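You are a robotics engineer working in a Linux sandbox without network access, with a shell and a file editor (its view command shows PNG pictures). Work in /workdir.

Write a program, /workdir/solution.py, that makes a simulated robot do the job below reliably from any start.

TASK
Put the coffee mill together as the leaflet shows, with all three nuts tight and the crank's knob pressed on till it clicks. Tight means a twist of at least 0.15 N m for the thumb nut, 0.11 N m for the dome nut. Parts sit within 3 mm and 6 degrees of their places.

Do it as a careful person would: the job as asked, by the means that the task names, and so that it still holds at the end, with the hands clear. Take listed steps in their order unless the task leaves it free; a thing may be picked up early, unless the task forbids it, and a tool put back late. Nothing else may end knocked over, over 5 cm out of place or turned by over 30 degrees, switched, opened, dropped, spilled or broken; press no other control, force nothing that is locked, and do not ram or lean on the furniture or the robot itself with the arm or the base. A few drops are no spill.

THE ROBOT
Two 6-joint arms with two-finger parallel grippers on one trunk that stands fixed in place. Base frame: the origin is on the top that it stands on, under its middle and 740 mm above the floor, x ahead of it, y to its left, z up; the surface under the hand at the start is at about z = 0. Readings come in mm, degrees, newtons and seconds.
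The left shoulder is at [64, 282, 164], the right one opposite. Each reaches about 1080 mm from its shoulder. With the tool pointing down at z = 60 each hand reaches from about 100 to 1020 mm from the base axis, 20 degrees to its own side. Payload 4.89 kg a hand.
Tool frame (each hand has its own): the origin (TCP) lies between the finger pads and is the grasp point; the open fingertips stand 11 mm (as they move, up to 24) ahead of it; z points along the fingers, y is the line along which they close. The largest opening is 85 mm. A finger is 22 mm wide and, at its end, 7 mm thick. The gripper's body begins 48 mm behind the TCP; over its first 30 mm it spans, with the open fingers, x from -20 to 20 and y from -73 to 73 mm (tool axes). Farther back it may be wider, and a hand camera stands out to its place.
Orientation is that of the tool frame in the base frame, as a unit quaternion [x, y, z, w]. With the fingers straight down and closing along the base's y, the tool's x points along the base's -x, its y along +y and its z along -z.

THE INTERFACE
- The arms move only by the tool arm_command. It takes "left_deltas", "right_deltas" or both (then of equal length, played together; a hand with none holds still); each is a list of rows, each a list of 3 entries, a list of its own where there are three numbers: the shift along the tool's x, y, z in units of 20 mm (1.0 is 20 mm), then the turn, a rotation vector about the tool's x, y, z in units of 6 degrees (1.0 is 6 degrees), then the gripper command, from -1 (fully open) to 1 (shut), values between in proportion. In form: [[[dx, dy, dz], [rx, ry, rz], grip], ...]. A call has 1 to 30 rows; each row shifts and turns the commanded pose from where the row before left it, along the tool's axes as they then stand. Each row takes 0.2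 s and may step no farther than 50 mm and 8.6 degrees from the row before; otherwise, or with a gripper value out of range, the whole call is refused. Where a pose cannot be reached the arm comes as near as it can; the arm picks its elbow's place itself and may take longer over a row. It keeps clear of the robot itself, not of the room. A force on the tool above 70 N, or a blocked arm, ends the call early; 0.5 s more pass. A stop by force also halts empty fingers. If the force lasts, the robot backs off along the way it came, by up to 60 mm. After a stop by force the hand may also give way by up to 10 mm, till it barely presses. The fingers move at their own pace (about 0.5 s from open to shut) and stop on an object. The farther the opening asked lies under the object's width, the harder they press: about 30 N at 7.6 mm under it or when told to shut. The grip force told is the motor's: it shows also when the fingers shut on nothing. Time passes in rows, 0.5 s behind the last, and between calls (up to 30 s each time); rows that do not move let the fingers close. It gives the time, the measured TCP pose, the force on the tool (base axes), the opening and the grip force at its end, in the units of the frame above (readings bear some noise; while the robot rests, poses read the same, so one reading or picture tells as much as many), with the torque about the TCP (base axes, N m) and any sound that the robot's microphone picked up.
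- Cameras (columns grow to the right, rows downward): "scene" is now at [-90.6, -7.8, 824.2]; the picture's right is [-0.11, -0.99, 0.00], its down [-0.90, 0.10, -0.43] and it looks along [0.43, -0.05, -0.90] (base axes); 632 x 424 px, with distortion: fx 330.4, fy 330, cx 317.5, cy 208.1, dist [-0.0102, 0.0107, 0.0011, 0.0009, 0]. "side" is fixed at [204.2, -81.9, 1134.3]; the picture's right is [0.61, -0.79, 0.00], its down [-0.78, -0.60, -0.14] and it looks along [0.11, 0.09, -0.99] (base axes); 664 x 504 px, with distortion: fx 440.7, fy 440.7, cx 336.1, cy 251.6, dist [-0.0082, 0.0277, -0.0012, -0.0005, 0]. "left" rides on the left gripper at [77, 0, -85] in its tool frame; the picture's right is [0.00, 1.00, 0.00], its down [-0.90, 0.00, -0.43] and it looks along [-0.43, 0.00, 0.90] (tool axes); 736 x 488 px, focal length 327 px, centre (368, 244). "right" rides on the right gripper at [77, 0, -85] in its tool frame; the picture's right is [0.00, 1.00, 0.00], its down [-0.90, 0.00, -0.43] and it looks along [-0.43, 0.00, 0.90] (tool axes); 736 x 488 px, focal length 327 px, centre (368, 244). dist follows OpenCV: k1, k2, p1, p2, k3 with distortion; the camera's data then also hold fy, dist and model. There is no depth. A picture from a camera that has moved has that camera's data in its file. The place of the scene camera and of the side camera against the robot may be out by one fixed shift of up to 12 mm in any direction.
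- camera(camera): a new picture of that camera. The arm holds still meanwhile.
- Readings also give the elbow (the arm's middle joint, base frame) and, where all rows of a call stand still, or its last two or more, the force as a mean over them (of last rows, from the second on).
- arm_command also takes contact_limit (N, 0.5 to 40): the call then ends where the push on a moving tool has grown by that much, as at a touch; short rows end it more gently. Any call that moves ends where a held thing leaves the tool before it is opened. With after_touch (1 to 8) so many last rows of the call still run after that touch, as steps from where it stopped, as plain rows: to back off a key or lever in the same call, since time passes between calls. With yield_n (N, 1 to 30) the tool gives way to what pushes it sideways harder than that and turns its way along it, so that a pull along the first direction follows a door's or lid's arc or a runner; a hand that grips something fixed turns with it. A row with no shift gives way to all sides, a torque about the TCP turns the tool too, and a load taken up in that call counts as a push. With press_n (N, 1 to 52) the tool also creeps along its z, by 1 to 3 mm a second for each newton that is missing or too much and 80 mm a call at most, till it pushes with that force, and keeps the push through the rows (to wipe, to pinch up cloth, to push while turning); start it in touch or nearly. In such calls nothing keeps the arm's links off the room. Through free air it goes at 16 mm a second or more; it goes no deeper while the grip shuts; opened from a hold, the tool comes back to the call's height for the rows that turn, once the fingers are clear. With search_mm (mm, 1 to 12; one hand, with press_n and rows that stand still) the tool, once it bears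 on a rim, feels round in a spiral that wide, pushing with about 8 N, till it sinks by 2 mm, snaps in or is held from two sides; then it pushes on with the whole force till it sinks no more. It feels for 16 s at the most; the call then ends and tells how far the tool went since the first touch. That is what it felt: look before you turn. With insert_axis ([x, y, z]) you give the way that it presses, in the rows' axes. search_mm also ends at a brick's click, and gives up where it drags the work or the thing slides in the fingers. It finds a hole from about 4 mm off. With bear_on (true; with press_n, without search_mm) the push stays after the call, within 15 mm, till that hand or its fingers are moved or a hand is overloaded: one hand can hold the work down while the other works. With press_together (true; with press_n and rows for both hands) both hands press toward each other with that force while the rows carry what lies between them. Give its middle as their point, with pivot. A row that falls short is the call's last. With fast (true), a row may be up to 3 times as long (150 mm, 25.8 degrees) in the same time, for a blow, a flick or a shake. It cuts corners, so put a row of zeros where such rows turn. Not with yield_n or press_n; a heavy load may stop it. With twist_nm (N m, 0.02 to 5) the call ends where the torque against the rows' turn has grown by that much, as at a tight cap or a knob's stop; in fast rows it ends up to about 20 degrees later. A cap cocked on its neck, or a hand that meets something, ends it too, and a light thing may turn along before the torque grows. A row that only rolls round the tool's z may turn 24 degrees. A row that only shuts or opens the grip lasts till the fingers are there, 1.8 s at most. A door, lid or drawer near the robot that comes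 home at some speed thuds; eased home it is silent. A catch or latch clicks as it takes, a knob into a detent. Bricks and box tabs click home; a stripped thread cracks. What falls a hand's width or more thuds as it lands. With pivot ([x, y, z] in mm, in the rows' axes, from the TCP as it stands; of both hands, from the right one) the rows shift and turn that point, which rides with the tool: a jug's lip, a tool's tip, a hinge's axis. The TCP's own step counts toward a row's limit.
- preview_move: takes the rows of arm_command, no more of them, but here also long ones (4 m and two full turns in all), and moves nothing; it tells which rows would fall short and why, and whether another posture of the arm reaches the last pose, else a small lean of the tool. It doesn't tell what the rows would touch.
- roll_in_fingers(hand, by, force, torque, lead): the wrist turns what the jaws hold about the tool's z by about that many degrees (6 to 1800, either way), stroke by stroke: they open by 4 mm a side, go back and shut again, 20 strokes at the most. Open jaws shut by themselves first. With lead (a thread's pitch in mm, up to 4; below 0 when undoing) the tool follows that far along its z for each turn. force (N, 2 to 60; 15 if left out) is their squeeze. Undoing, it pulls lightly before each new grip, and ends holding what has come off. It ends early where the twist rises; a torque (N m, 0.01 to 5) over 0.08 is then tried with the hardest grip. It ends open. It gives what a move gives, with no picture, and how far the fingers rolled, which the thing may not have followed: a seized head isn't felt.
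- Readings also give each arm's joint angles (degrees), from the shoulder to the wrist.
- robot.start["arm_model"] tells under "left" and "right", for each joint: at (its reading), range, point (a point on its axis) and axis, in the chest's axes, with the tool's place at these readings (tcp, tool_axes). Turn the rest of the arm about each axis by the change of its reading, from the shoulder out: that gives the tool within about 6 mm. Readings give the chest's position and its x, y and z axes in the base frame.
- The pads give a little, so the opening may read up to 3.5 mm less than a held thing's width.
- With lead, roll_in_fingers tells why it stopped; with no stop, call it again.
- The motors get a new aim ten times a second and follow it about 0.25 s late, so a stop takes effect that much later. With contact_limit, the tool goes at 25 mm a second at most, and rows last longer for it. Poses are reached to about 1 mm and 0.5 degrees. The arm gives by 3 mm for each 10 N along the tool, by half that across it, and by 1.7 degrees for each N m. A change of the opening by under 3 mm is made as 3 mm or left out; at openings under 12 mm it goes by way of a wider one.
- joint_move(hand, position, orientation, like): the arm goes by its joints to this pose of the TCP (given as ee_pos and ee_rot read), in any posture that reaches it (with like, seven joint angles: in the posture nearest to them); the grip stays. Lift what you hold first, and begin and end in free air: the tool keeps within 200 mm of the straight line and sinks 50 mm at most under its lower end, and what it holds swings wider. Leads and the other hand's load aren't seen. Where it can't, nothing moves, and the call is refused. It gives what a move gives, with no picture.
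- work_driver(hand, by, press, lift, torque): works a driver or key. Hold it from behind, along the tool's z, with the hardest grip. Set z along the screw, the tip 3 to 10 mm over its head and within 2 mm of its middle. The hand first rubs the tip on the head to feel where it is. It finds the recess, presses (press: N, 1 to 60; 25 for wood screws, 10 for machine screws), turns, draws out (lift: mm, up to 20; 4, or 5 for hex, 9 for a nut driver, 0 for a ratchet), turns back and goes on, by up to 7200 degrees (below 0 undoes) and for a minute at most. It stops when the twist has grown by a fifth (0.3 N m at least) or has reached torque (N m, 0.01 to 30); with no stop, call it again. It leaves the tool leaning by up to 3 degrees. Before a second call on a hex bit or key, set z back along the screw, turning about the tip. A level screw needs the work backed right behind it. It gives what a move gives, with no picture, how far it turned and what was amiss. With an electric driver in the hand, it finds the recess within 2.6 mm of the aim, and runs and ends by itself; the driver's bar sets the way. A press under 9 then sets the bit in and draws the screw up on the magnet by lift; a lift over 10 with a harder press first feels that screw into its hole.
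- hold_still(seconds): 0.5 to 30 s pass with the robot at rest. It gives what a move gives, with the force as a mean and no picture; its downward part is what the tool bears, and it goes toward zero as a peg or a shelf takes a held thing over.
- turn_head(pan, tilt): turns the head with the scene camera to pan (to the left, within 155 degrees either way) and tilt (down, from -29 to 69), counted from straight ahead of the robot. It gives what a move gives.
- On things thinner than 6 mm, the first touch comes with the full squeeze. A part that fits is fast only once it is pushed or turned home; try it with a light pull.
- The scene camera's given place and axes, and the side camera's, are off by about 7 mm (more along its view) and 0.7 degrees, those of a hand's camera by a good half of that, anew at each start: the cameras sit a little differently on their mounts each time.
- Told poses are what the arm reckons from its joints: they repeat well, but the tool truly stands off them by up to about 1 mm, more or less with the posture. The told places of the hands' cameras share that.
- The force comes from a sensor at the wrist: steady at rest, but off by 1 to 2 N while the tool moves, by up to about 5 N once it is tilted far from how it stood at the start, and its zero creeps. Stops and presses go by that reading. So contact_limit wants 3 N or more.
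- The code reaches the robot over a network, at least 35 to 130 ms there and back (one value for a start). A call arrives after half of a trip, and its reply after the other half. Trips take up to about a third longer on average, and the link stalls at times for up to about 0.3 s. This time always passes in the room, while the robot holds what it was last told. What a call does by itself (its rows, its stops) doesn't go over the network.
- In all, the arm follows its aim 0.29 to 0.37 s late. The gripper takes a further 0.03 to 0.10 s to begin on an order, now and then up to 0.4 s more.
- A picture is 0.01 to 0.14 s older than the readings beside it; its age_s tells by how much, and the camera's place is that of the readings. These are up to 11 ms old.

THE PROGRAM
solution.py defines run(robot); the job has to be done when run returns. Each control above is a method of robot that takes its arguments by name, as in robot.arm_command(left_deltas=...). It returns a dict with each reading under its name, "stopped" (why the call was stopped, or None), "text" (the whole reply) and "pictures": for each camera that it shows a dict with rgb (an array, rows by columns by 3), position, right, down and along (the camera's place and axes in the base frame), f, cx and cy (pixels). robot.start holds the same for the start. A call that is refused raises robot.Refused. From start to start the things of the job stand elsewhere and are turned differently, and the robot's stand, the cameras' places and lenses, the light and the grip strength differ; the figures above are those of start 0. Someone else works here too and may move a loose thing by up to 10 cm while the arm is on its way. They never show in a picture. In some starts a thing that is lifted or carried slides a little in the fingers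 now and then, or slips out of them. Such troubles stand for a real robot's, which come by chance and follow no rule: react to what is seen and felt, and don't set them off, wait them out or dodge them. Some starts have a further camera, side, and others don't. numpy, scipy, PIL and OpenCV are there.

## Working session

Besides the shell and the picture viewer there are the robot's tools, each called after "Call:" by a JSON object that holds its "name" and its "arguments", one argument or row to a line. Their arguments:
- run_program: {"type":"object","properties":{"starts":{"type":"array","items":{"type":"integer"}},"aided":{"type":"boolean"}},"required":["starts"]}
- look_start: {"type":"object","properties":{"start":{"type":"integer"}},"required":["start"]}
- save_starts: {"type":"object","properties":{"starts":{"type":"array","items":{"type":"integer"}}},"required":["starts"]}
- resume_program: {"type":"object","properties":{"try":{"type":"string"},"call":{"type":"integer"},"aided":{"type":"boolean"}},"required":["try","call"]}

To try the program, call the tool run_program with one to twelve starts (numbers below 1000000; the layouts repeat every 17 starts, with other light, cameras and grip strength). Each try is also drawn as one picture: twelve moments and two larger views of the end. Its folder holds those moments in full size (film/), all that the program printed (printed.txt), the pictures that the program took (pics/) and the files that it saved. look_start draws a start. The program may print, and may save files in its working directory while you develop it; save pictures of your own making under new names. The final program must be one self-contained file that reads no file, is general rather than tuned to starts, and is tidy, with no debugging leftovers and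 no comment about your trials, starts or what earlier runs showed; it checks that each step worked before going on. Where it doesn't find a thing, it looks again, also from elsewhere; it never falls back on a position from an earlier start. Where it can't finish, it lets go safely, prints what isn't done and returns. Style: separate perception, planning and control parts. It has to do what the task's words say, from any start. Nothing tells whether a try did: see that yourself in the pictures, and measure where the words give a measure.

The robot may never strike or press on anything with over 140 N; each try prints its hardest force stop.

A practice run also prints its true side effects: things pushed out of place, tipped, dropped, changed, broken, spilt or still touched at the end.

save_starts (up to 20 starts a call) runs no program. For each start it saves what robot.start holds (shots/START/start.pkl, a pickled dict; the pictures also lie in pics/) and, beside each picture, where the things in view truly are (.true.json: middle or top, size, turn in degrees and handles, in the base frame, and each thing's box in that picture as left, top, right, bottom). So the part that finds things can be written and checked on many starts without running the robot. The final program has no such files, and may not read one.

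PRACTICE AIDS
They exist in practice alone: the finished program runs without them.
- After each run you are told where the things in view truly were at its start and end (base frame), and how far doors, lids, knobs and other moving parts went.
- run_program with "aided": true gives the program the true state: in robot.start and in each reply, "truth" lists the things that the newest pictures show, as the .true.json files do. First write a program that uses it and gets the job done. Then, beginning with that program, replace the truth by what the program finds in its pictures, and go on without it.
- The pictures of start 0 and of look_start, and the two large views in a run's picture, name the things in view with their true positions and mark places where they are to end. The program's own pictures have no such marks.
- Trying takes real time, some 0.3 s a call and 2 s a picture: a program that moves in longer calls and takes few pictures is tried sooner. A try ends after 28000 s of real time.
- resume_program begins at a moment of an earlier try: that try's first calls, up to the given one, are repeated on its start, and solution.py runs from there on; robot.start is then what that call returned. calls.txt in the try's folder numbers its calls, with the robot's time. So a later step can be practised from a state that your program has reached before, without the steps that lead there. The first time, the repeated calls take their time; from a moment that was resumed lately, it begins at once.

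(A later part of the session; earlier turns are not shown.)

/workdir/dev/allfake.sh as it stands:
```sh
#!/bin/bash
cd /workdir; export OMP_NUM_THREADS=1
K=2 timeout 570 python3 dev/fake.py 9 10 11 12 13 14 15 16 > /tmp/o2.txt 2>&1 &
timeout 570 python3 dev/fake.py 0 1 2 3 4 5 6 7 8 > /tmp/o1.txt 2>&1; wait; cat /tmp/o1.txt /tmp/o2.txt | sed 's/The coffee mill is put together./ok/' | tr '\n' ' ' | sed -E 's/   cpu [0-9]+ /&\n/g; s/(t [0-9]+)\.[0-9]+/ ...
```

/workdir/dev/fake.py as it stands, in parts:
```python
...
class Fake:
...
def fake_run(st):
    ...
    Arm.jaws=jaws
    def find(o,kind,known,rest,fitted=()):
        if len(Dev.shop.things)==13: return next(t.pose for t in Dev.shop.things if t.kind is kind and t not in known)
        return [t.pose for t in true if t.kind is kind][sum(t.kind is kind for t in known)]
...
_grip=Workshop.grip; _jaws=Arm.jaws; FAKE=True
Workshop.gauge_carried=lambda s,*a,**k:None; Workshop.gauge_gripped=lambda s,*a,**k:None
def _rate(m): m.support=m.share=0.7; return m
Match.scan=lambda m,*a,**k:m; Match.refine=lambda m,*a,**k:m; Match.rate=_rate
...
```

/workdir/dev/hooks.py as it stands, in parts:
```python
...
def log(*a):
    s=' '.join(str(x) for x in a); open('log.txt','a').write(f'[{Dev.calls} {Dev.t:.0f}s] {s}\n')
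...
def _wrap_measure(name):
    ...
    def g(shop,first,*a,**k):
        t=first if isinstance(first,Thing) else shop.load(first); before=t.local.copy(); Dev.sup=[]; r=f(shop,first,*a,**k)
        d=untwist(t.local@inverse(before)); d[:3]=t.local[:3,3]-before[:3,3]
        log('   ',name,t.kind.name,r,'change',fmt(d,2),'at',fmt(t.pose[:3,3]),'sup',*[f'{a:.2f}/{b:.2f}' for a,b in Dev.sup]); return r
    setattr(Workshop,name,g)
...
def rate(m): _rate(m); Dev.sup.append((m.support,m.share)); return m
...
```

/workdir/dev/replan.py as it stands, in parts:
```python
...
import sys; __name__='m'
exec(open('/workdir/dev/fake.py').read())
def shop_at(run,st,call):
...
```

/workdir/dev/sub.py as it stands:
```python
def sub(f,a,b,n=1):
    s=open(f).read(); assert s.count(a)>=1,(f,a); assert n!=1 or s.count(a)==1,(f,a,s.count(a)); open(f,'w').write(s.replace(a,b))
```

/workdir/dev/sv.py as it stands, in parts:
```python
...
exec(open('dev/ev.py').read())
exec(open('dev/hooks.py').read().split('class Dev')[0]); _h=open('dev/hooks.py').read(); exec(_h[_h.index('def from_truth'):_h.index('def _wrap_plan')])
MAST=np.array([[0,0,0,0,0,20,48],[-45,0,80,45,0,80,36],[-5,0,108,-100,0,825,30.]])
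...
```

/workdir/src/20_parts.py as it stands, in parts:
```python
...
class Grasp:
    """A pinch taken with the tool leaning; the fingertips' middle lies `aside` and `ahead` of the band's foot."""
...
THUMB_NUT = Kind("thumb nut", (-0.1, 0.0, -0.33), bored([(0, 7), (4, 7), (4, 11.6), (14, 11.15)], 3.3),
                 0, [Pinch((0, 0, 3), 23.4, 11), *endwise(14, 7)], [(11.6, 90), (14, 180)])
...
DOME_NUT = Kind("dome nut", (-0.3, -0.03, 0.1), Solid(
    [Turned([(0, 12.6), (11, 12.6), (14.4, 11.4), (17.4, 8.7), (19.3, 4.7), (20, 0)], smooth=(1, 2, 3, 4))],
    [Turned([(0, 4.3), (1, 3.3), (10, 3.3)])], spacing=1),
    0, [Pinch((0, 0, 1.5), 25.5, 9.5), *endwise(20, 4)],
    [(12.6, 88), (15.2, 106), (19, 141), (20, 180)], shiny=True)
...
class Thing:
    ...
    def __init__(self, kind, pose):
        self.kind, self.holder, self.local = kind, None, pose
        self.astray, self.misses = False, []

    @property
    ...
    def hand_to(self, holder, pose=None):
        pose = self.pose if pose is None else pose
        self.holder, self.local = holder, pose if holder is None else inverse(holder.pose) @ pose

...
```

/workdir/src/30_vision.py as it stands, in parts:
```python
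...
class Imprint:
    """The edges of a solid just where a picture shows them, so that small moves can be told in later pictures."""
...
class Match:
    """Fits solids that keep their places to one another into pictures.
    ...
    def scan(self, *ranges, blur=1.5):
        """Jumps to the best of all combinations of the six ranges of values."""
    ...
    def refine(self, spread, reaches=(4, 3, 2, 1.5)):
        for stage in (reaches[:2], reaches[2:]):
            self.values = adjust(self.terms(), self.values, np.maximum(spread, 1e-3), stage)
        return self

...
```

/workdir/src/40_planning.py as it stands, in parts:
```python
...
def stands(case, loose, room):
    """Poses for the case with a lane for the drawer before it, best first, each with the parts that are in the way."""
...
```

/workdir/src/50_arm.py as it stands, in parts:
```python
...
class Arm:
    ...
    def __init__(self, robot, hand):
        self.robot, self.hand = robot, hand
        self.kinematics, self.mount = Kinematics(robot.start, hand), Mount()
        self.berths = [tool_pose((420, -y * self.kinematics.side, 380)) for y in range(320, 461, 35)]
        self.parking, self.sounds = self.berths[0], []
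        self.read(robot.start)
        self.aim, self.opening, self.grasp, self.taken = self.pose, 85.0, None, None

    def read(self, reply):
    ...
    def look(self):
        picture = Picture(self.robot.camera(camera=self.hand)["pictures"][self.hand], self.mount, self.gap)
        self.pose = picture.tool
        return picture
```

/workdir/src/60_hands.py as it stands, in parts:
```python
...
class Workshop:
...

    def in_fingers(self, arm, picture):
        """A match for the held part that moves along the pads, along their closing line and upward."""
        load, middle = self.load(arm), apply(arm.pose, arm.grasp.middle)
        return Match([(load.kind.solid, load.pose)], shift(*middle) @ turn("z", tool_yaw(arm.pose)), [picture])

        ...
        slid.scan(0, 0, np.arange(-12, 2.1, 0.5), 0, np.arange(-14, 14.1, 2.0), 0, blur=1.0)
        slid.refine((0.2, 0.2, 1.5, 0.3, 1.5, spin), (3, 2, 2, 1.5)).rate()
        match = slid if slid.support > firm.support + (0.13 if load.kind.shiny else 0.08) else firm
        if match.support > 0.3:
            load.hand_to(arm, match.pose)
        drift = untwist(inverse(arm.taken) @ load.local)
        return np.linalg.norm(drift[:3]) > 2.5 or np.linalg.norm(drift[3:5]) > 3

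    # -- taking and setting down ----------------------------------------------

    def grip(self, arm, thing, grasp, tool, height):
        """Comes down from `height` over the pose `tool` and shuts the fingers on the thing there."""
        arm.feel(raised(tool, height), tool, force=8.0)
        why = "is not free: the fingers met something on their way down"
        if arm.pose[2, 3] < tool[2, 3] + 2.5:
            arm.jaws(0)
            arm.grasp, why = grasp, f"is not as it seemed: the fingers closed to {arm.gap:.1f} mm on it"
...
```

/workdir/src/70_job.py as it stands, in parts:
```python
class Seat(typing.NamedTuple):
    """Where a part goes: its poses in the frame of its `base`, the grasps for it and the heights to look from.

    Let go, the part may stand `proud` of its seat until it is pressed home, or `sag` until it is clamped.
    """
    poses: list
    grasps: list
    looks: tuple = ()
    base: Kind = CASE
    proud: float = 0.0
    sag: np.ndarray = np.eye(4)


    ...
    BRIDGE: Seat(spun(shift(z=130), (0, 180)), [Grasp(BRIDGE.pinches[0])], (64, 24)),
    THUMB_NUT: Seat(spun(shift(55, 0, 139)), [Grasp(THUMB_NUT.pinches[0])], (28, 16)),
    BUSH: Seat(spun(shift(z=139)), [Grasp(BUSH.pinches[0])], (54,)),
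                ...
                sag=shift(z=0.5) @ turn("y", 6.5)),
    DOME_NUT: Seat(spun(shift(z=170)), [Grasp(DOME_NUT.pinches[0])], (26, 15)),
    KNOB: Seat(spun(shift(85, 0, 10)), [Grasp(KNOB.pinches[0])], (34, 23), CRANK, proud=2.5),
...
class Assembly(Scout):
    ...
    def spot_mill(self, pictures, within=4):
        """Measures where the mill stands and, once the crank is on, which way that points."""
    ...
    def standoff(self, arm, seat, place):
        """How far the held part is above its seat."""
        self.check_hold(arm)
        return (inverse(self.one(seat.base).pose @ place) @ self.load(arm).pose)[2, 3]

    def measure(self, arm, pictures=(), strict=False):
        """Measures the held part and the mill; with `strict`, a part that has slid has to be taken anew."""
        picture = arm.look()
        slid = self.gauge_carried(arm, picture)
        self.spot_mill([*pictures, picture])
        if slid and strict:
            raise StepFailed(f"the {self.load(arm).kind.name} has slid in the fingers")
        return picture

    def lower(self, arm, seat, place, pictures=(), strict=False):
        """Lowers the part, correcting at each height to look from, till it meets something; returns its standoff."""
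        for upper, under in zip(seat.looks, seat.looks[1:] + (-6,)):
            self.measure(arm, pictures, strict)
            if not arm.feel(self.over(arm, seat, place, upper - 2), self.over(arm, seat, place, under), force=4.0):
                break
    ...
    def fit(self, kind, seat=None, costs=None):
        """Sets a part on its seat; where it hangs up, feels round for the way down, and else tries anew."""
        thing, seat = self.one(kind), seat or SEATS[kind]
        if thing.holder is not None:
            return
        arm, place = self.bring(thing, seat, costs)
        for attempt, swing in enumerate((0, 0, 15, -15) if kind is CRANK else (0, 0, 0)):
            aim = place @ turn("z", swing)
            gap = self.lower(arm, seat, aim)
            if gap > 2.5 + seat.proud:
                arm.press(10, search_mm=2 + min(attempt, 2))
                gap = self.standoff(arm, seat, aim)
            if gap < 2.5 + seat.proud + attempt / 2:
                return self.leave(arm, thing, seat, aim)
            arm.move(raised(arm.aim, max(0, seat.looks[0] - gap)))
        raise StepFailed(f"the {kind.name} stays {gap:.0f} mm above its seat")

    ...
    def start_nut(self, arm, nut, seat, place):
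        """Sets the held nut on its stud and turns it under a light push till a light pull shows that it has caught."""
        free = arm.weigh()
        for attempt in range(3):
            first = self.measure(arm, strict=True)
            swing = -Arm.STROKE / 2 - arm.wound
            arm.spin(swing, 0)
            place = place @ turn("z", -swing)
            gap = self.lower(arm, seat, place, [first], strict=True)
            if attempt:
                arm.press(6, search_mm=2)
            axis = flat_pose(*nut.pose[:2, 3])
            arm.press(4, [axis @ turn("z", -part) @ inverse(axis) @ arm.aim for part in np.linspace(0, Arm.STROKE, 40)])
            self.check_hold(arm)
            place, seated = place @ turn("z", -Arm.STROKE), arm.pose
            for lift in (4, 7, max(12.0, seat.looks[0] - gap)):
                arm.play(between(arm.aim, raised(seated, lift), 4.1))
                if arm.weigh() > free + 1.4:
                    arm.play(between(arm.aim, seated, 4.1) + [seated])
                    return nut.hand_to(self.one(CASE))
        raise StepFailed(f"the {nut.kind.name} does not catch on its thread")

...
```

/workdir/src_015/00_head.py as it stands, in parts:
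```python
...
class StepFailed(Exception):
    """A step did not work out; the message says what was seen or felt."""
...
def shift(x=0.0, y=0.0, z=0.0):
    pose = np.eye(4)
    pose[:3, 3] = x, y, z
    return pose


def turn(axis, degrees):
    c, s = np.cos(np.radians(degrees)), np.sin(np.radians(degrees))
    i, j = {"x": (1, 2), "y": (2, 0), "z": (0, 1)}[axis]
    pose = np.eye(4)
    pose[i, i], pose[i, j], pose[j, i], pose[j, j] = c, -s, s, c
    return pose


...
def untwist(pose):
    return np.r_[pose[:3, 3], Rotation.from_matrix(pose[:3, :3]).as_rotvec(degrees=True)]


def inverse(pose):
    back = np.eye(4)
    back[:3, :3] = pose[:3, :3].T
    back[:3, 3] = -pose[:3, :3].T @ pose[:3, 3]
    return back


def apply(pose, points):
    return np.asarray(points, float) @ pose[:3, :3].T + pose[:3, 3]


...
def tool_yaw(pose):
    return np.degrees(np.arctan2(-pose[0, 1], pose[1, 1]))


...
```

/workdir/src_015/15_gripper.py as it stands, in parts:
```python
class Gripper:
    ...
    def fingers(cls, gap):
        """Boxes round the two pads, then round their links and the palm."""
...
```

```bash
cd /workdir && cat > /tmp/ed.py <<'EOF'
exec(open('dev/sub.py').read())
f='src/60_hands.py'
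s=open(f).read()
a=s.index('    def in_fingers('); b=s.index('    # -- taking and setting down')
s=s[:a]+'''    def in_fingers(self, arm, picture, shape):
        """A match for the held part that moves along the pads, along their closing line and upward."""
        frame = shift(*apply(arm.pose, arm.grasp.middle)) @ turn("z", tool_yaw(arm.pose))
        return Match([(shape, self.load(arm).pose)], frame, [picture])

    def gauge_gripped(self, arm):
        """Measures where the fingers have taken a part that still stands."""
        load, picture = self.load(arm), arm.look()
        match = self.in_fingers(arm, picture, load.kind.solid).scan(np.arange(-4, 4.1, 0.5), 0, 0, 0, 0, 0, blur=1.0)
        match.refine((1, 0.3, 0, 0, 0, 0.5 * bool(load.kind.period)), (3, 2, 2, 1.5)).rate()
        if match.support > 0.3:
            load.hand_to(arm, match.pose)
        arm.taken, arm.imprint = load.local, Imprint(picture, load.kind.solid, load.pose)

    def gauge_carried(self, arm, picture):
        """Measures the held part anew; returns how far it has slid or swung since it was taken, in mm or degrees.

        Reflections can feign a move, so a shiny part, and one that has seemed to slide before, need more proof.
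        """
        load, near = self.load(arm), np.arange(-3, 3.1, 0.5)
        spin, doubt = 0.3 * bool(load.kind.period), 0.14 * (1 + load.kind.shiny) + 0.06 * load.slides
        firm, shifted, slid = (self.in_fingers(arm, picture, arm.imprint) for _ in range(3))
        firm.refine((0.15, 0.2, 0.15, 0, 0.1, spin), (2, 2, 1.5, 1.5))
        shifted.scan(near, 0, near, 0, (-3, 0, 3), 0, blur=1.0).refine((1, 0.2, 1, 0.3, 1.5, spin), (3, 2, 2, 1.5))
        slid.scan(0, 0, np.arange(-12, 2.1, 0.5), 0, np.arange(-14, 14.1, 2.0), 0, blur=1.0)
        slid.refine((0.2, 0.2, 1.5, 0.3, 1.5, spin), (3, 2, 2, 1.5))
        match = max((firm, shifted, slid), key=lambda match: match.rate().support - doubt * (match is not firm))
        if match.support > 0.3:
            load.hand_to(arm, match.pose)
        grip = shift(*arm.grasp.middle)
        drift = untwist(inverse(grip) @ load.local @ inverse(arm.taken) @ grip)
        return max(np.linalg.norm(drift[:3]), np.linalg.norm(drift[3:]))

'''+s[b:]
open(f,'w').write(s)
sub('src/50_arm.py','''        self.aim, self.opening, self.grasp, self.taken = self.pose, 85.0, None, None
''','''        self.aim, self.opening = self.pose, 85.0
        self.grasp, self.taken, self.imprint = None, None, None
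''')
sub('src/20_parts.py','''        self.astray, self.misses = False, []
''','''        self.astray, self.misses, self.slides = False, [], 0
''')
f='src/70_job.py'
sub(f,'''    def measure(self, arm, pictures=(), strict=False):
        """Measures the held part and the mill; with `strict`, a part that has slid has to be taken anew."""
        picture = arm.look()
        slid = self.gauge_carried(arm, picture)
        self.spot_mill([*pictures, picture])
        if slid and strict:
            raise StepFailed(f"the {self.load(arm).kind.name} has slid in the fingers")
        return picture

    def lower(self, arm, seat, place, pictures=(), strict=False):
        """Lowers the part, correcting at each height to look from, till it meets something; returns its standoff."""
        for upper, under in zip(seat.looks, seat.looks[1:] + (-6,)):
            self.measure(arm, pictures, strict)
''','''    def measure(self, arm, seat, pictures=()):
        """Measures the held part and the mill; a part that has slid too far has to be taken anew."""
        load, picture = self.load(arm), arm.look()
        drift = self.gauge_carried(arm, picture)
        self.spot_mill([*pictures, picture])
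        if drift > seat.drift:
            load.slides += 1
            raise StepFailed(f"the {load.kind.name} has slid in the fingers")
        return picture

    def lower(self, arm, seat, place, pictures=()):
        """Lowers the part, correcting at each height to look from, till it meets something; returns its standoff."""
        for upper, under in zip(seat.looks, seat.looks[1:] + (-6,)):
            self.measure(arm, seat, pictures)
''')
sub(f,'self.measure(arm, strict=True)','self.measure(arm, seat)')
sub(f,'self.lower(arm, seat, place, [first], strict=True)','self.lower(arm, seat, place, [first])')
sub(f,'''    Let go, the part may stand `proud` of its seat until it is pressed home, or `sag` until it is clamped.
''','''    On its way the part may `drift` that far in the fingers.  Let go, it may stand `proud` of its seat until it is
    pressed home, or `sag` until it is clamped.
''')
sub(f,'''    proud: float = 0.0
''','''    drift: float = 8.0
    proud: float = 0.0
''')
sub(f,'''[Grasp(THUMB_NUT.pinches[0])], (28, 16)),''','''[Grasp(THUMB_NUT.pinches[0])], (28, 16), drift=3.0),''')
sub(f,'''[Grasp(DOME_NUT.pinches[0])], (26, 15)),''','''[Grasp(DOME_NUT.pinches[0])], (26, 15), drift=3.0),''')
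sub(f,'''            if gap < 2.5 + seat.proud + attempt / 2:''','''            if -8 < gap < 2.5 + seat.proud + attempt / 2:''')
sub(f,'''f"the {kind.name} stays {gap:.0f} mm above its seat"''','''f"the {kind.name} comes to rest {abs(gap):.0f} mm off its seat"''')
sub('dev/fake.py','Workshop.gauge_carried=lambda s,*a,**k:None','Workshop.gauge_carried=lambda s,*a,**k:0.0')
sub('dev/fake.py','def find(o,kind,known,rest,fitted=()):','def find(o,kind,known,rest,fitted=(),misses=()):')
sub('dev/fake.py','def _rate(m): m.support=m.share=0.7; return m','def _rate(m): m.support=m.share=m.merit=0.7; return m')
sub('dev/hooks.py',"log('   ',name,t.kind.name,r,","log('   ',name,t.kind.name,round(r,1) if isinstance(r,float) else r,")
EOF
python3 /tmp/ed.py && ./build.sh dev/hooks.py dev/exp7.py; dev/lg.sh 018 111 108 118 200
```

```text
2522 solution.py
[108 276s] r 7 {cl: 4.0} pos (356.1 -18.1 135.6) F (0.0 -0.5 1.8) gap 5.1 | ROW 7 : touch
[108 276s]     STANDOFF hopper 1.0
[109 277s] r 1  pos (356.0 -18.2 135.5) F (0.2 0.0 0.1) gap 22.0
[110 278s] r 3  pos (355.7 -18.2 195.8) F (-0.2 -0.1 -0.4) gap 22.0
[111 278s]     spot case change (-0.40 -0.43 0.61 0 0 -0.03) at (340.0 -62.5 -0.2) sup 0.72/0.70
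[111 278s]     LEAVE hopper sup 0.72/0.70 0.90/0.63
[111 278s] CHECKPOINT hopper
[111 278s] TAKE bridge right cost 2.3 lean 0.0 touch 7.5 yaw -4>-0 from (499 340 -0) to (340 -63 130) cpu 113
[111 278s] TROUBLE the right arm has no clear way to [499. 340.  65.]
[111 278s] RECOVER
[112 282s] r 9  pos (340.2 -62.7 249.6) F (0.5 0.3 0.0) gap 22.0
[113 282s]     spot case change (-0.03 0.87 0.32 0 0 -0.01) at (340.0 -61.7 0.1) sup 0.78/0.70
[113 282s] TAKE bridge right cost 2.9 lean 0.0 touch 7.5 yaw 176>180 from (499 340 -0) to (340 -62 130) cpu 114
[114 290s] r 30  pos (498.9 339.5 65.9) F (0.6 0.2 0.2) gap 42.0
[115 291s] r 2  pos (499.0 339.5 66.1) F (0.0 0.0 0.1) gap 42.0
[116 291s]     spot bridge change (-0.08 -0.85 0 0 0 -0.14) at (498.5 338.9 -0.2) sup 0.86/1.00
[117 294s] r 9 {cl: 8.0} pos (498.8 339.6 24.7) F (0.7 0.1 0.9) gap 42.0
[118 295s] r 1  pos (498.7 339.6 24.8) F (0.4 -0.4 1.4) gap 23.9
```

```bash
cd /workdir && dev/allfake.sh 2>&1 | cut -c1-250
```

```text
0 ok t 716 calls 312 cpu 49    cpu 49 
1 ok t 657 calls 285 cpu 79    cpu 30 
2 ok t 679 calls 295 cpu 108    cpu 29 
3 ok t 652 calls 287 cpu 141    cpu 33 
4 ok t 727 calls 321 cpu 176    cpu 36 
5 ok t 678 calls 299 cpu 208    cpu 32 
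6 ok t 702 calls 305 cpu 250    cpu 42 
7 ok t 799 calls 346 cpu 298    cpu 49 
8 ok t 710 calls 315 cpu 331    cpu 32 
9 ok t 679 calls 300 cpu 45    cpu 46 
10 ok t 670 calls 294 cpu 81    cpu 36 
11 ok t 733 calls 314 cpu 123    cpu 43 
12 ok t 655 calls 284 cpu 147    cpu 24 
13 ok t 670 calls 297 cpu 176    cpu 30 
14 ok t 687 calls 298 cpu 209    cpu 33 
15 ok t 730 calls 315 cpu 258    cpu 49 
16 ok t 680 calls 296 cpu 284    cpu 26 
```

Call:
{"name": "run_program", "arguments": {
  "starts": [108,123,113,133,117,118,120,121],
  "aided": true
}}

```text
start 108: the program ran to its end; ended at 924 s after 339 calls; force stops 0; side effects: none; picture: runs/019_start108/film.png
truly, at the start (base frame, mm): coffee mill case middle [405.0, 19.0, 74.0], turned -75.0 degrees; grounds drawer middle [169.0, 88.0, 23.0], turned -85.0 degrees; burr shaft middle [465.0, -112.0, 58.0], turned -128.0 degrees; ring burr middle [538.0, -253.0, 10.0], turned -92.0 degrees; copper hopper middle [100.0, -198.0, 20.0], turned -132.0 degrees; mill bridge middle [485.0, 332.0, 5.0], turned -31.0 degrees; nylon bush middle [226.0, 264.0, 5.0], turned -117.0 degrees; setting wheel middle [163.0, -13.0, 4.0], turned -104.0 degrees; mill crank middle [429.0, 181.0, 13.0], turned -96.0 degrees; thumb nut middle [328.0, 147.0, 7.0], turned -72.0 degrees; thumb nut middle [211.0, 402.0, 7.0], turned 88.0 degrees; dome nut middle [278.0, -127.0, 10.0], turned 102.0 degrees; crank knob middle [442.0, -326.0, 15.0], turned -3.0 degrees; mill leaflet middle [616.0, 48.0, 133.0], turned -89.0 degrees
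truly, at the end (base frame, mm): coffee mill case middle [404.0, 18.0, 74.0], turned -74.0 degrees; grounds drawer middle [385.0, 13.0, 37.0], turned -74.0 degrees; burr shaft middle [405.0, 18.0, 121.0], turned 8.0 degrees; ring burr middle [404.0, 18.0, 90.0], turned -16.0 degrees; copper hopper middle [405.0, 18.0, 107.0], turned -166.0 degrees; mill bridge middle [404.0, 19.0, 134.0], turned -74.0 degrees; nylon bush middle [405.0, 19.0, 143.0], turned -143.0 degrees; setting wheel middle [405.0, 19.0, 152.0], turned -70.0 degrees; mill crank middle [446.0, 29.0, 170.0], turned 15.0 degrees; thumb nut middle [419.0, -35.0, 146.0], turned 121.0 degrees; thumb nut middle [389.0, 71.0, 146.0], turned -131.0 degrees; dome nut middle [406.0, 19.0, 180.0], turned 130.0 degrees; crank knob middle [489.0, 40.0, 187.0], turned -89.0 degrees; espresso coffee pod middle [345.0, 483.0, 22.0], turned -64.0 degrees; spacer sleeve middle [445.0, 535.0, 22.0], turned 90.0 degrees; espresso coffee pod middle [345.0, 565.0, 22.0], turned -81.0 degrees
The coffee mill is put together.
t 924.4 calls 339 cpu 159

start 123: the program ran to its end; ended at 1325 s after 482 calls; force stops 0; side effects: none; picture: runs/019_start123/film.png
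truly, at the start (base frame, mm): coffee mill case middle [238.0, -101.0, 74.0], turned 112.0 degrees; grounds drawer middle [219.0, 95.0, 23.0], turned 47.0 degrees; burr shaft middle [179.0, -291.0, 58.0], turned 180.0 degrees; ring burr middle [492.0, -488.0, 10.0], turned 178.0 degrees; copper hopper middle [420.0, -223.0, 20.0], turned -83.0 degrees; mill bridge middle [480.0, -42.0, 5.0], turned 82.0 degrees; nylon bush middle [429.0, 200.0, 5.0], turned 142.0 degrees; setting wheel middle [388.0, -415.0, 4.0], turned 124.0 degrees; mill crank middle [409.0, 257.0, 13.0], turned 8.0 degrees; thumb nut middle [206.0, 284.0, 7.0], turned 17.0 degrees; thumb nut middle [485.0, 119.0, 7.0], turned 73.0 degrees; dome nut middle [394.0, -23.0, 10.0], turned 7.0 degrees; crank knob middle [346.0, -494.0, 15.0], turned 37.0 degrees; mill leaflet middle [627.0, -124.0, 133.0], turned -90.0 degrees
truly, at the end (base frame, mm): coffee mill case middle [244.0, -83.0, 74.0], turned 109.0 degrees; grounds drawer middle [265.0, -75.0, 37.0], turned 109.0 degrees; burr shaft middle [244.0, -83.0, 121.0], turned 13.0 degrees; ring burr middle [245.0, -83.0, 90.0], turned -103.0 degrees; copper hopper middle [245.0, -82.0, 107.0], turned -52.0 degrees; mill bridge middle [244.0, -84.0, 134.0], turned 109.0 degrees; nylon bush middle [244.0, -83.0, 143.0], turned 53.0 degrees; setting wheel middle [244.0, -83.0, 152.0], turned -131.0 degrees; mill crank middle [204.0, -97.0, 171.0], turned -161.0 degrees; thumb nut middle [262.0, -135.0, 146.0], turned 142.0 degrees; thumb nut middle [226.0, -31.0, 146.0], turned -12.0 degrees; dome nut middle [243.0, -84.0, 180.0], turned 2.0 degrees; crank knob middle [346.0, -494.0, 15.0], turned 37.0 degrees; spacer sleeve middle [445.0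, 435.0, 22.0], turned 90.0 degrees; espresso coffee pod middle [345.0, 465.0, 22.0], turned -81.0 degrees; espresso coffee pod middle [345.0, 383.0, 22.0], turned -64.0 degrees
Trying again: the case is no longer in its place.
Trying again: the knob is not free: the fingers met something on their way down.
Trying again: the knob is not free: the fingers met something on their way down.
Trying again: the knob is not free: the fingers met something on their way down.
Trying again: the knob is not free: the fingers met something on their way down.
Trying again: the knob is not free: the fingers met something on their way down.
Trying again: the knob is not free: the fingers met something on their way down.
Trying again: the knob is not free: the fingers met something on their way down.
Trying again: the knob is not free: the fingers met something on their way down.
Trying again: the knob is not free: the fingers met something on their way down.
Stopped: the knob is not free: the fingers met something on their way down. Not done: press on the knob; check the crank's direction.
t 1324.8 calls 482 cpu 278

start 113: the program ran to its end; ended at 1032 s after 387 calls; force stops 0; side effects: none; picture: runs/019_start113/film.png
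truly, at the start (base frame, mm): coffee mill case middle [330.0, -40.0, 74.0], turned -90.0 degrees; grounds drawer middle [271.0, 123.0, 23.0], turned 171.0 degrees; burr shaft middle [357.0, -201.0, 58.0], turned -57.0 degrees; ring burr middle [221.0, -425.0, 10.0], turned -44.0 degrees; copper hopper middle [470.0, -302.0, 20.0], turned 116.0 degrees; mill bridge middle [439.0, 320.0, 5.0], turned -106.0 degrees; nylon bush middle [314.0, 369.0, 5.0], turned -102.0 degrees; setting wheel middle [343.0, -296.0, 4.0], turned -81.0 degrees; mill crank middle [107.0, 234.0, 13.0], turned -130.0 degrees; thumb nut middle [246.0, 311.0, 7.0], turned 23.0 degrees; thumb nut middle [208.0, -78.0, 7.0], turned 28.0 degrees; dome nut middle [184.0, -224.0, 10.0], turned -153.0 degrees; crank knob middle [280.0, -181.0, 15.0], turned -129.0 degrees; mill leaflet middle [588.0, -8.0, 133.0], turned -91.0 degrees; espresso coffee pod middle [345.0, 433.0, 22.0], turned -64.0 degrees; spacer sleeve middle [445.0, 485.0, 22.0], turned 90.0 degrees
truly, at the end (base frame, mm): coffee mill case middle [337.0, -40.0, 74.0], turned -89.0 degrees; grounds drawer middle [318.0, -41.0, 37.0], turned -89.0 degrees; burr shaft middle [337.0, -40.0, 121.0], turned 173.0 degrees; ring burr middle [337.0, -40.0, 90.0], turned 17.0 degrees; copper hopper middle [338.0, -40.0, 107.0], turned 171.0 degrees; mill bridge middle [337.0, -40.0, 134.0], turned -90.0 degrees; nylon bush middle [337.0, -40.0, 143.0], turned 177.0 degrees; setting wheel middle [337.0, -40.0, 152.0], turned -70.0 degrees; mill crank middle [379.0, -41.0, 171.0], turned -1.0 degrees; thumb nut middle [337.0, 15.0, 146.0], turned -3.0 degrees; thumb nut middle [338.0, -95.0, 146.0], turned 130.0 degrees; dome nut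 middle [338.0, -40.0, 180.0], turned 116.0 degrees; crank knob middle [423.0, -41.0, 188.0], turned -84.0 degrees; spacer sleeve middle [445.0, 485.0, 22.0], turned 90.0 degrees; espresso coffee pod middle [345.0, 433.0, 22.0], turned -64.0 degrees; espresso coffee pod middle [345.0, 515.0, 22.0], turned -81.0 degrees
The coffee mill is put together.
t 1032.3 calls 387 cpu 193

start 133: the program ran to its end; ended at 954 s after 346 calls; force stops 0; side effects: none; picture: runs/019_start133/film.png
truly, at the start (base frame, mm): coffee mill case middle [274.0, 35.0, 74.0], turned 6.0 degrees; grounds drawer middle [333.0, 229.0, 23.0], turned 104.0 degrees; burr shaft middle [400.0, -136.0, 58.0], turned 42.0 degrees; ring burr middle [136.0, -13.0, 10.0], turned -62.0 degrees; copper hopper middle [532.0, -378.0, 20.0], turned -23.0 degrees; mill bridge middle [515.0, 275.0, 5.0], turned 170.0 degrees; nylon bush middle [490.0, 194.0, 5.0], turned 73.0 degrees; setting wheel middle [344.0, -327.0, 4.0], turned 69.0 degrees; mill crank middle [435.0, 91.0, 13.0], turned 82.0 degrees; thumb nut middle [145.0, 261.0, 7.0], turned -55.0 degrees; thumb nut middle [225.0, 155.0, 7.0], turned -15.0 degrees; dome nut middle [414.0, -218.0, 10.0], turned 96.0 degrees; crank knob middle [219.0, -262.0, 15.0], turned 17.0 degrees; mill leaflet middle [632.0, -20.0, 133.0], turned -90.0 degrees; espresso coffee pod middle [345.0, 483.0, 22.0], turned -64.0 degrees; spacer sleeve middle [445.0, 535.0, 22.0], turned 90.0 degrees
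truly, at the end (base frame, mm): coffee mill case middle [273.0, 50.0, 74.0], turned 16.0 degrees; grounds drawer middle [278.0, 32.0, 37.0], turned 16.0 degrees; burr shaft middle [273.0, 51.0, 121.0], turned 99.0 degrees; ring burr middle [273.0, 51.0, 90.0], turned 32.0 degrees; copper hopper middle [273.0, 51.0, 107.0], turned -6.0 degrees; mill bridge middle [273.0, 50.0, 134.0], turned -164.0 degrees; nylon bush middle [273.0, 51.0, 143.0], turned 28.0 degrees; setting wheel middle [273.0, 51.0, 152.0], turned 39.0 degrees; mill crank middle [262.0, 91.0, 170.0], turned 105.0 degrees; thumb nut middle [220.0, 35.0, 146.0], turned 159.0 degrees; thumb nut middle [326.0, 66.0, 146.0], turned -169.0 degrees; dome nut middle [273.0, 51.0, 180.0], turned -43.0 degrees; crank knob middle [250.0, 134.0, 188.0], turned 8.0 degrees; espresso coffee pod middle [345.0, 483.0, 22.0], turned -64.0 degrees; spacer sleeve middle [445.0, 535.0, 22.0], turned 90.0 degrees; espresso coffee pod middle [345.0, 565.0, 22.0], turned -81.0 degrees
The coffee mill is put together.
t 954.2 calls 346 cpu 167

start 117: the program ran to its end; ended at 830 s after 288 calls; force stops 0; side effects: none; picture: runs/019_start117/film.png
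truly, at the start (base frame, mm): coffee mill case middle [265.0, -157.0, 74.0], turned -94.0 degrees; grounds drawer middle [241.0, 191.0, 23.0], turned -91.0 degrees; burr shaft middle [115.0, -9.0, 58.0], turned -10.0 degrees; ring burr middle [275.0, 22.0, 10.0], turned 119.0 degrees; copper hopper middle [395.0, -310.0, 20.0], turned -165.0 degrees; mill bridge middle [374.0, 365.0, 5.0], turned 15.0 degrees; nylon bush middle [117.0, 146.0, 5.0], turned -52.0 degrees; setting wheel middle [183.0, 27.0, 4.0], turned -63.0 degrees; mill crank middle [223.0, 356.0, 13.0], turned -47.0 degrees; thumb nut middle [349.0, 92.0, 7.0], turned 28.0 degrees; thumb nut middle [398.0, 104.0, 7.0], turned -143.0 degrees; dome nut middle [64.0, -215.0, 10.0], turned 87.0 degrees; crank knob middle [233.0, -396.0, 15.0], turned -8.0 degrees; mill leaflet middle [572.0, 11.0, 133.0], turned -87.0 degrees
truly, at the end (base frame, mm): coffee mill case middle [324.0, -104.0, 74.0], turned -78.0 degrees; grounds drawer middle [305.0, -109.0, 37.0], turned -78.0 degrees; burr shaft middle [324.0, -104.0, 121.0], turned -33.0 degrees; ring burr middle [324.0, -104.0, 90.0], turned 66.0 degrees; copper hopper middle [324.0, -103.0, 107.0], turned -169.0 degrees; mill bridge middle [324.0, -104.0, 134.0], turned -78.0 degrees; nylon bush middle [324.0, -104.0, 143.0], turned -46.0 degrees; setting wheel middle [324.0, -104.0, 152.0], turned -64.0 degrees; mill crank middle [347.0, -138.0, 164.0], turned -55.0 degrees; thumb nut middle [335.0, -158.0, 146.0], turned 130.0 degrees; thumb nut middle [313.0, -51.0, 146.0], turned 0.0 degrees; dome nut middle [64.0, -215.0, 10.0], turned 87.0 degrees; crank knob middle [233.0, -396.0, 15.0], turned -8.0 degrees; mill leaflet middle [572.0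, 11.0, 133.0], turned -87.0 degrees; tap leaflet middle [384.0, -720.0, 133.0], turned -90.0 degrees
Trying again: the case slipped out of the fingers.
Trying again: the ring burr is no longer in its place.
Trying again: the left arm has no clear way to [420. 460. 380.].
Trying again: the left arm has no clear way to [ 324. -103.  250.].
Trying again: the left arm has no clear way to [ 324. -103.  250.].
Trying again: the left arm has no clear way to [ 324. -103.  250.].
Trying again: the left arm has no clear way to [ 324. -103.  250.].
Trying again: the left arm has no clear way to [ 324. -103.  250.].
Trying again: the left arm has no clear way to [ 324. -103.  250.].
Trying again: the left arm has no clear way to [ 324. -103.  250.].
Trying again: the left arm has no clear way to [ 324. -103.  250.].
Stopped: the left arm has no clear way to [ 324. -103.  250.]. Not done: tighten the dome nut; turn the crank as the leaflet shows; press on the knob; check the crank's direction.
t 829.5 calls 288 cpu 176

start 118: the program ran to its end; ended at 1046 s after 395 calls; force stops 0; side effects: none; picture: runs/019_start118/film.png
truly, at the start (base frame, mm): coffee mill case middle [259.0, -27.0, 74.0], turned 84.0 degrees; grounds drawer middle [224.0, 290.0, 23.0], turned 104.0 degrees; burr shaft middle [456.0, 1.0, 58.0], turned -65.0 degrees; ring burr middle [282.0, -216.0, 10.0], turned 75.0 degrees; copper hopper middle [409.0, -165.0, 20.0], turned 159.0 degrees; mill bridge middle [368.0, 13.0, 5.0], turned -98.0 degrees; nylon bush middle [136.0, 71.0, 5.0], turned -170.0 degrees; mill crank middle [311.0, 117.0, 13.0], turned 83.0 degrees; thumb nut middle [281.0, -139.0, 7.0], turned -90.0 degrees; thumb nut middle [381.0, 254.0,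 7.0], turned -75.0 degrees; dome nut middle [180.0, -235.0, 10.0], turned 85.0 degrees; crank knob middle [517.0, -347.0, 15.0], turned 46.0 degrees; mill leaflet middle [622.0, 21.0, 133.0], turned -89.0 degrees; tap leaflet middle [434.0, -770.0, 133.0], turned -90.0 degrees
truly, at the end (base frame, mm): coffee mill case middle [255.0, -28.0, 74.0], turned 83.0 degrees; grounds drawer middle [274.0, -30.0, 37.0], turned 83.0 degrees; burr shaft middle [254.0, -27.0, 121.0], turned -14.0 degrees; ring burr middle [255.0, -27.0, 90.0], turned 4.0 degrees; copper hopper middle [255.0, -27.0, 107.0], turned 150.0 degrees; mill bridge middle [254.0, -28.0, 134.0], turned -97.0 degrees; nylon bush middle [254.0, -27.0, 143.0], turned 168.0 degrees; setting wheel middle [253.0, -27.0, 152.0], turned -165.0 degrees; mill crank middle [212.0, -22.0, 170.0], turned 173.0 degrees; thumb nut middle [262.0, 27.0, 146.0], turned 38.0 degrees; thumb nut middle [248.0, -82.0, 146.0], turned 67.0 degrees; dome nut middle [252.0, -27.0, 180.0], turned -15.0 degrees; crank knob middle [168.0, -17.0, 187.0], turned 74.0 degrees; spacer sleeve middle [445.0, 485.0, 22.0], turned 90.0 degrees; espresso coffee pod middle [345.0, 433.0, 22.0], turned -64.0 degrees; espresso coffee pod middle [345.0, 515.0, 22.0], turned -81.0 degrees
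Trying again: the thumb nut slipped out of the fingers.
The coffee mill is put together.
t 1045.6 calls 395 cpu 189

start 120: the program ran to its end; ended at 1002 s after 353 calls; force stops 0; side effects: none; picture: runs/019_start120/film.png
truly, at the start (base frame, mm): coffee mill case middle [333.0, -72.0, 74.0], turned -97.0 degrees; grounds drawer middle [374.0, 89.0, 23.0], turned 87.0 degrees; burr shaft middle [329.0, -273.0, 58.0], turned 61.0 degrees; ring burr middle [150.0, 50.0, 10.0], turned 44.0 degrees; copper hopper middle [524.0, -351.0, 20.0], turned -133.0 degrees; mill bridge middle [252.0, 116.0, 5.0], turned -85.0 degrees; nylon bush middle [451.0, -12.0, 5.0], turned 54.0 degrees; setting wheel middle [208.0, -305.0, 4.0], turned -131.0 degrees; mill crank middle [125.0, 178.0, 13.0], turned -52.0 degrees; thumb nut middle [439.0, 193.0, 7.0], turned 86.0 degrees; thumb nut middle [304.0, 254.0, 7.0], turned -147.0 degrees; dome nut middle [219.0, -198.0, 10.0], turned -88.0 degrees; crank knob middle [322.0, -354.0, 15.0], turned -60.0 degrees; mill leaflet middle [623.0, -26.0, 133.0], turned -88.0 degrees; espresso coffee pod middle [345.0, 433.0, 22.0], turned -64.0 degrees; spacer sleeve middle [445.0, 485.0, 22.0], turned 90.0 degrees
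truly, at the end (base frame, mm): coffee mill case middle [333.0, -71.0, 74.0], turned -93.0 degrees; grounds drawer middle [314.0, -69.0, 37.0], turned -93.0 degrees; burr shaft middle [334.0, -71.0, 121.0], turned 172.0 degrees; ring burr middle [333.0, -70.0, 90.0], turned -4.0 degrees; copper hopper middle [333.0, -69.0, 107.0], turned -60.0 degrees; mill bridge middle [333.0, -70.0, 134.0], turned -92.0 degrees; nylon bush middle [334.0, -71.0, 143.0], turned 38.0 degrees; setting wheel middle [334.0, -71.0, 152.0], turned -127.0 degrees; mill crank middle [376.0, -73.0, 170.0], turned -2.0 degrees; thumb nut middle [331.0, -126.0, 146.0], turned -172.0 degrees; thumb nut middle [336.0, -16.0, 146.0], turned -101.0 degrees; dome nut middle [335.0, -71.0, 180.0], turned -166.0 degrees; crank knob middle [420.0, -74.0, 188.0], turned -34.0 degrees; spacer sleeve middle [445.0, 485.0, 22.0], turned 90.0 degrees; espresso coffee pod middle [345.0, 433.0, 22.0], turned -64.0 degrees; espresso coffee pod middle [345.0, 515.0, 22.0], turned -81.0 degrees
Trying again: the burr shaft slipped out of the fingers.
Trying again: the crank slipped out of the fingers.
The coffee mill is put together.
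t 1002.4 calls 353 cpu 191

start 121: the program ran to its end; ended at 914 s after 354 calls; force stops 0; side effects: none; picture: runs/019_start121/film.png
truly, at the start (base frame, mm): coffee mill case middle [412.0, -80.0, 74.0], turned -1.0 degrees; grounds drawer middle [198.0, 64.0, 23.0], turned -91.0 degrees; burr shaft middle [308.0, -155.0, 58.0], turned -165.0 degrees; ring burr middle [574.0, -364.0, 10.0], turned -31.0 degrees; copper hopper middle [435.0, -337.0, 20.0], turned 90.0 degrees; mill bridge middle [348.0, 159.0, 5.0], turned 76.0 degrees; nylon bush middle [92.0, 264.0, 5.0], turned -50.0 degrees; setting wheel middle [227.0, -307.0, 4.0], turned 133.0 degrees; mill crank middle [455.0, 245.0, 13.0], turned 106.0 degrees; thumb nut middle [207.0, -41.0, 7.0], turned -8.0 degrees; thumb nut middle [305.0, 352.0, 7.0], turned 164.0 degrees; dome nut middle [147.0, -190.0, 10.0], turned 40.0 degrees; crank knob middle [351.0, -244.0, 15.0], turned 84.0 degrees; mill leaflet middle [618.0, -22.0, 133.0], turned -87.0 degrees; tap leaflet middle [434.0, -770.0, 133.0], turned -90.0 degrees
truly, at the end (base frame, mm): coffee mill case middle [348.0, -25.0, 74.0], turned -117.0 degrees; grounds drawer middle [330.0, -16.0, 37.0], turned -117.0 degrees; burr shaft middle [348.0, -25.0, 121.0], turned -123.0 degrees; ring burr middle [348.0, -26.0, 90.0], turned 62.0 degrees; copper hopper middle [347.0, -26.0, 107.0], turned 53.0 degrees; mill bridge middle [348.0, -25.0, 134.0], turned 63.0 degrees; nylon bush middle [349.0, -26.0, 143.0], turned 16.0 degrees; setting wheel middle [349.0, -26.0, 152.0], turned -176.0 degrees; mill crank middle [386.0, -44.0, 170.0], turned -27.0 degrees; thumb nut middle [323.0, -74.0, 146.0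], turned -152.0 degrees; thumb nut middle [373.0, 24.0, 146.0], turned -91.0 degrees; dome nut middle [349.0, -26.0, 180.0], turned -97.0 degrees; crank knob middle [425.0, -64.0, 188.0], turned 122.0 degrees; spacer sleeve middle [445.0, 485.0, 22.0], turned 90.0 degrees; espresso coffee pod middle [345.0, 433.0, 22.0], turned -64.0 degrees; espresso coffee pod middle [345.0, 515.0, 22.0], turned -81.0 degrees
The coffee mill is put together.
t 914.4 calls 354 cpu 170
```

```bash
cd /workdir && ls src dev && wc -l src/*.py && ls runs | tail -20
```

```text
dev:
allfake.sh
common.py
cov.py
ctl0.py
detect.py
dome_fit.py
dome_fit2.py
ev.py
evc.py
evz.py
exp1.py
exp2.py
exp3.py
exp4.py
exp5.py
exp6.py
exp7.py
exp8.py
fake.py
fit_caps.py
fit_caps2.py
g_list.py
g_truth.py
hooks.py
inhand.py
inhand2.py
kin0.py
layouts.py
lg.sh
m_case.py
m_f.py
m_parts.py
m_rise.py
m_shaft.py
meas.py
refind.py
replan.py
slides.py
sub.py
sv.py
test_kin.py

src:
00_head.py
10_solids.py
15_gripper.py
20_parts.py
30_vision.py
35_search.py
40_planning.py
50_arm.py
60_hands.py
65_scout.py
70_job.py
   103 src/00_head.py
   192 src/10_solids.py
    49 src/15_gripper.py
   205 src/20_parts.py
   293 src/30_vision.py
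   182 src/35_search.py
   332 src/40_planning.py
   108 src/50_arm.py
   294 src/60_hands.py
   130 src/65_scout.py
   519 src/70_job.py
  2407 total
017_start104
017_start106
017_start115
017_start116
018_start105
018_start107
018_start108
018_start109
018_start110
018_start111
018_start112
018_start119
019_start108
019_start113
019_start117
019_start118
019_start120
019_start121
019_start123
019_start133
```

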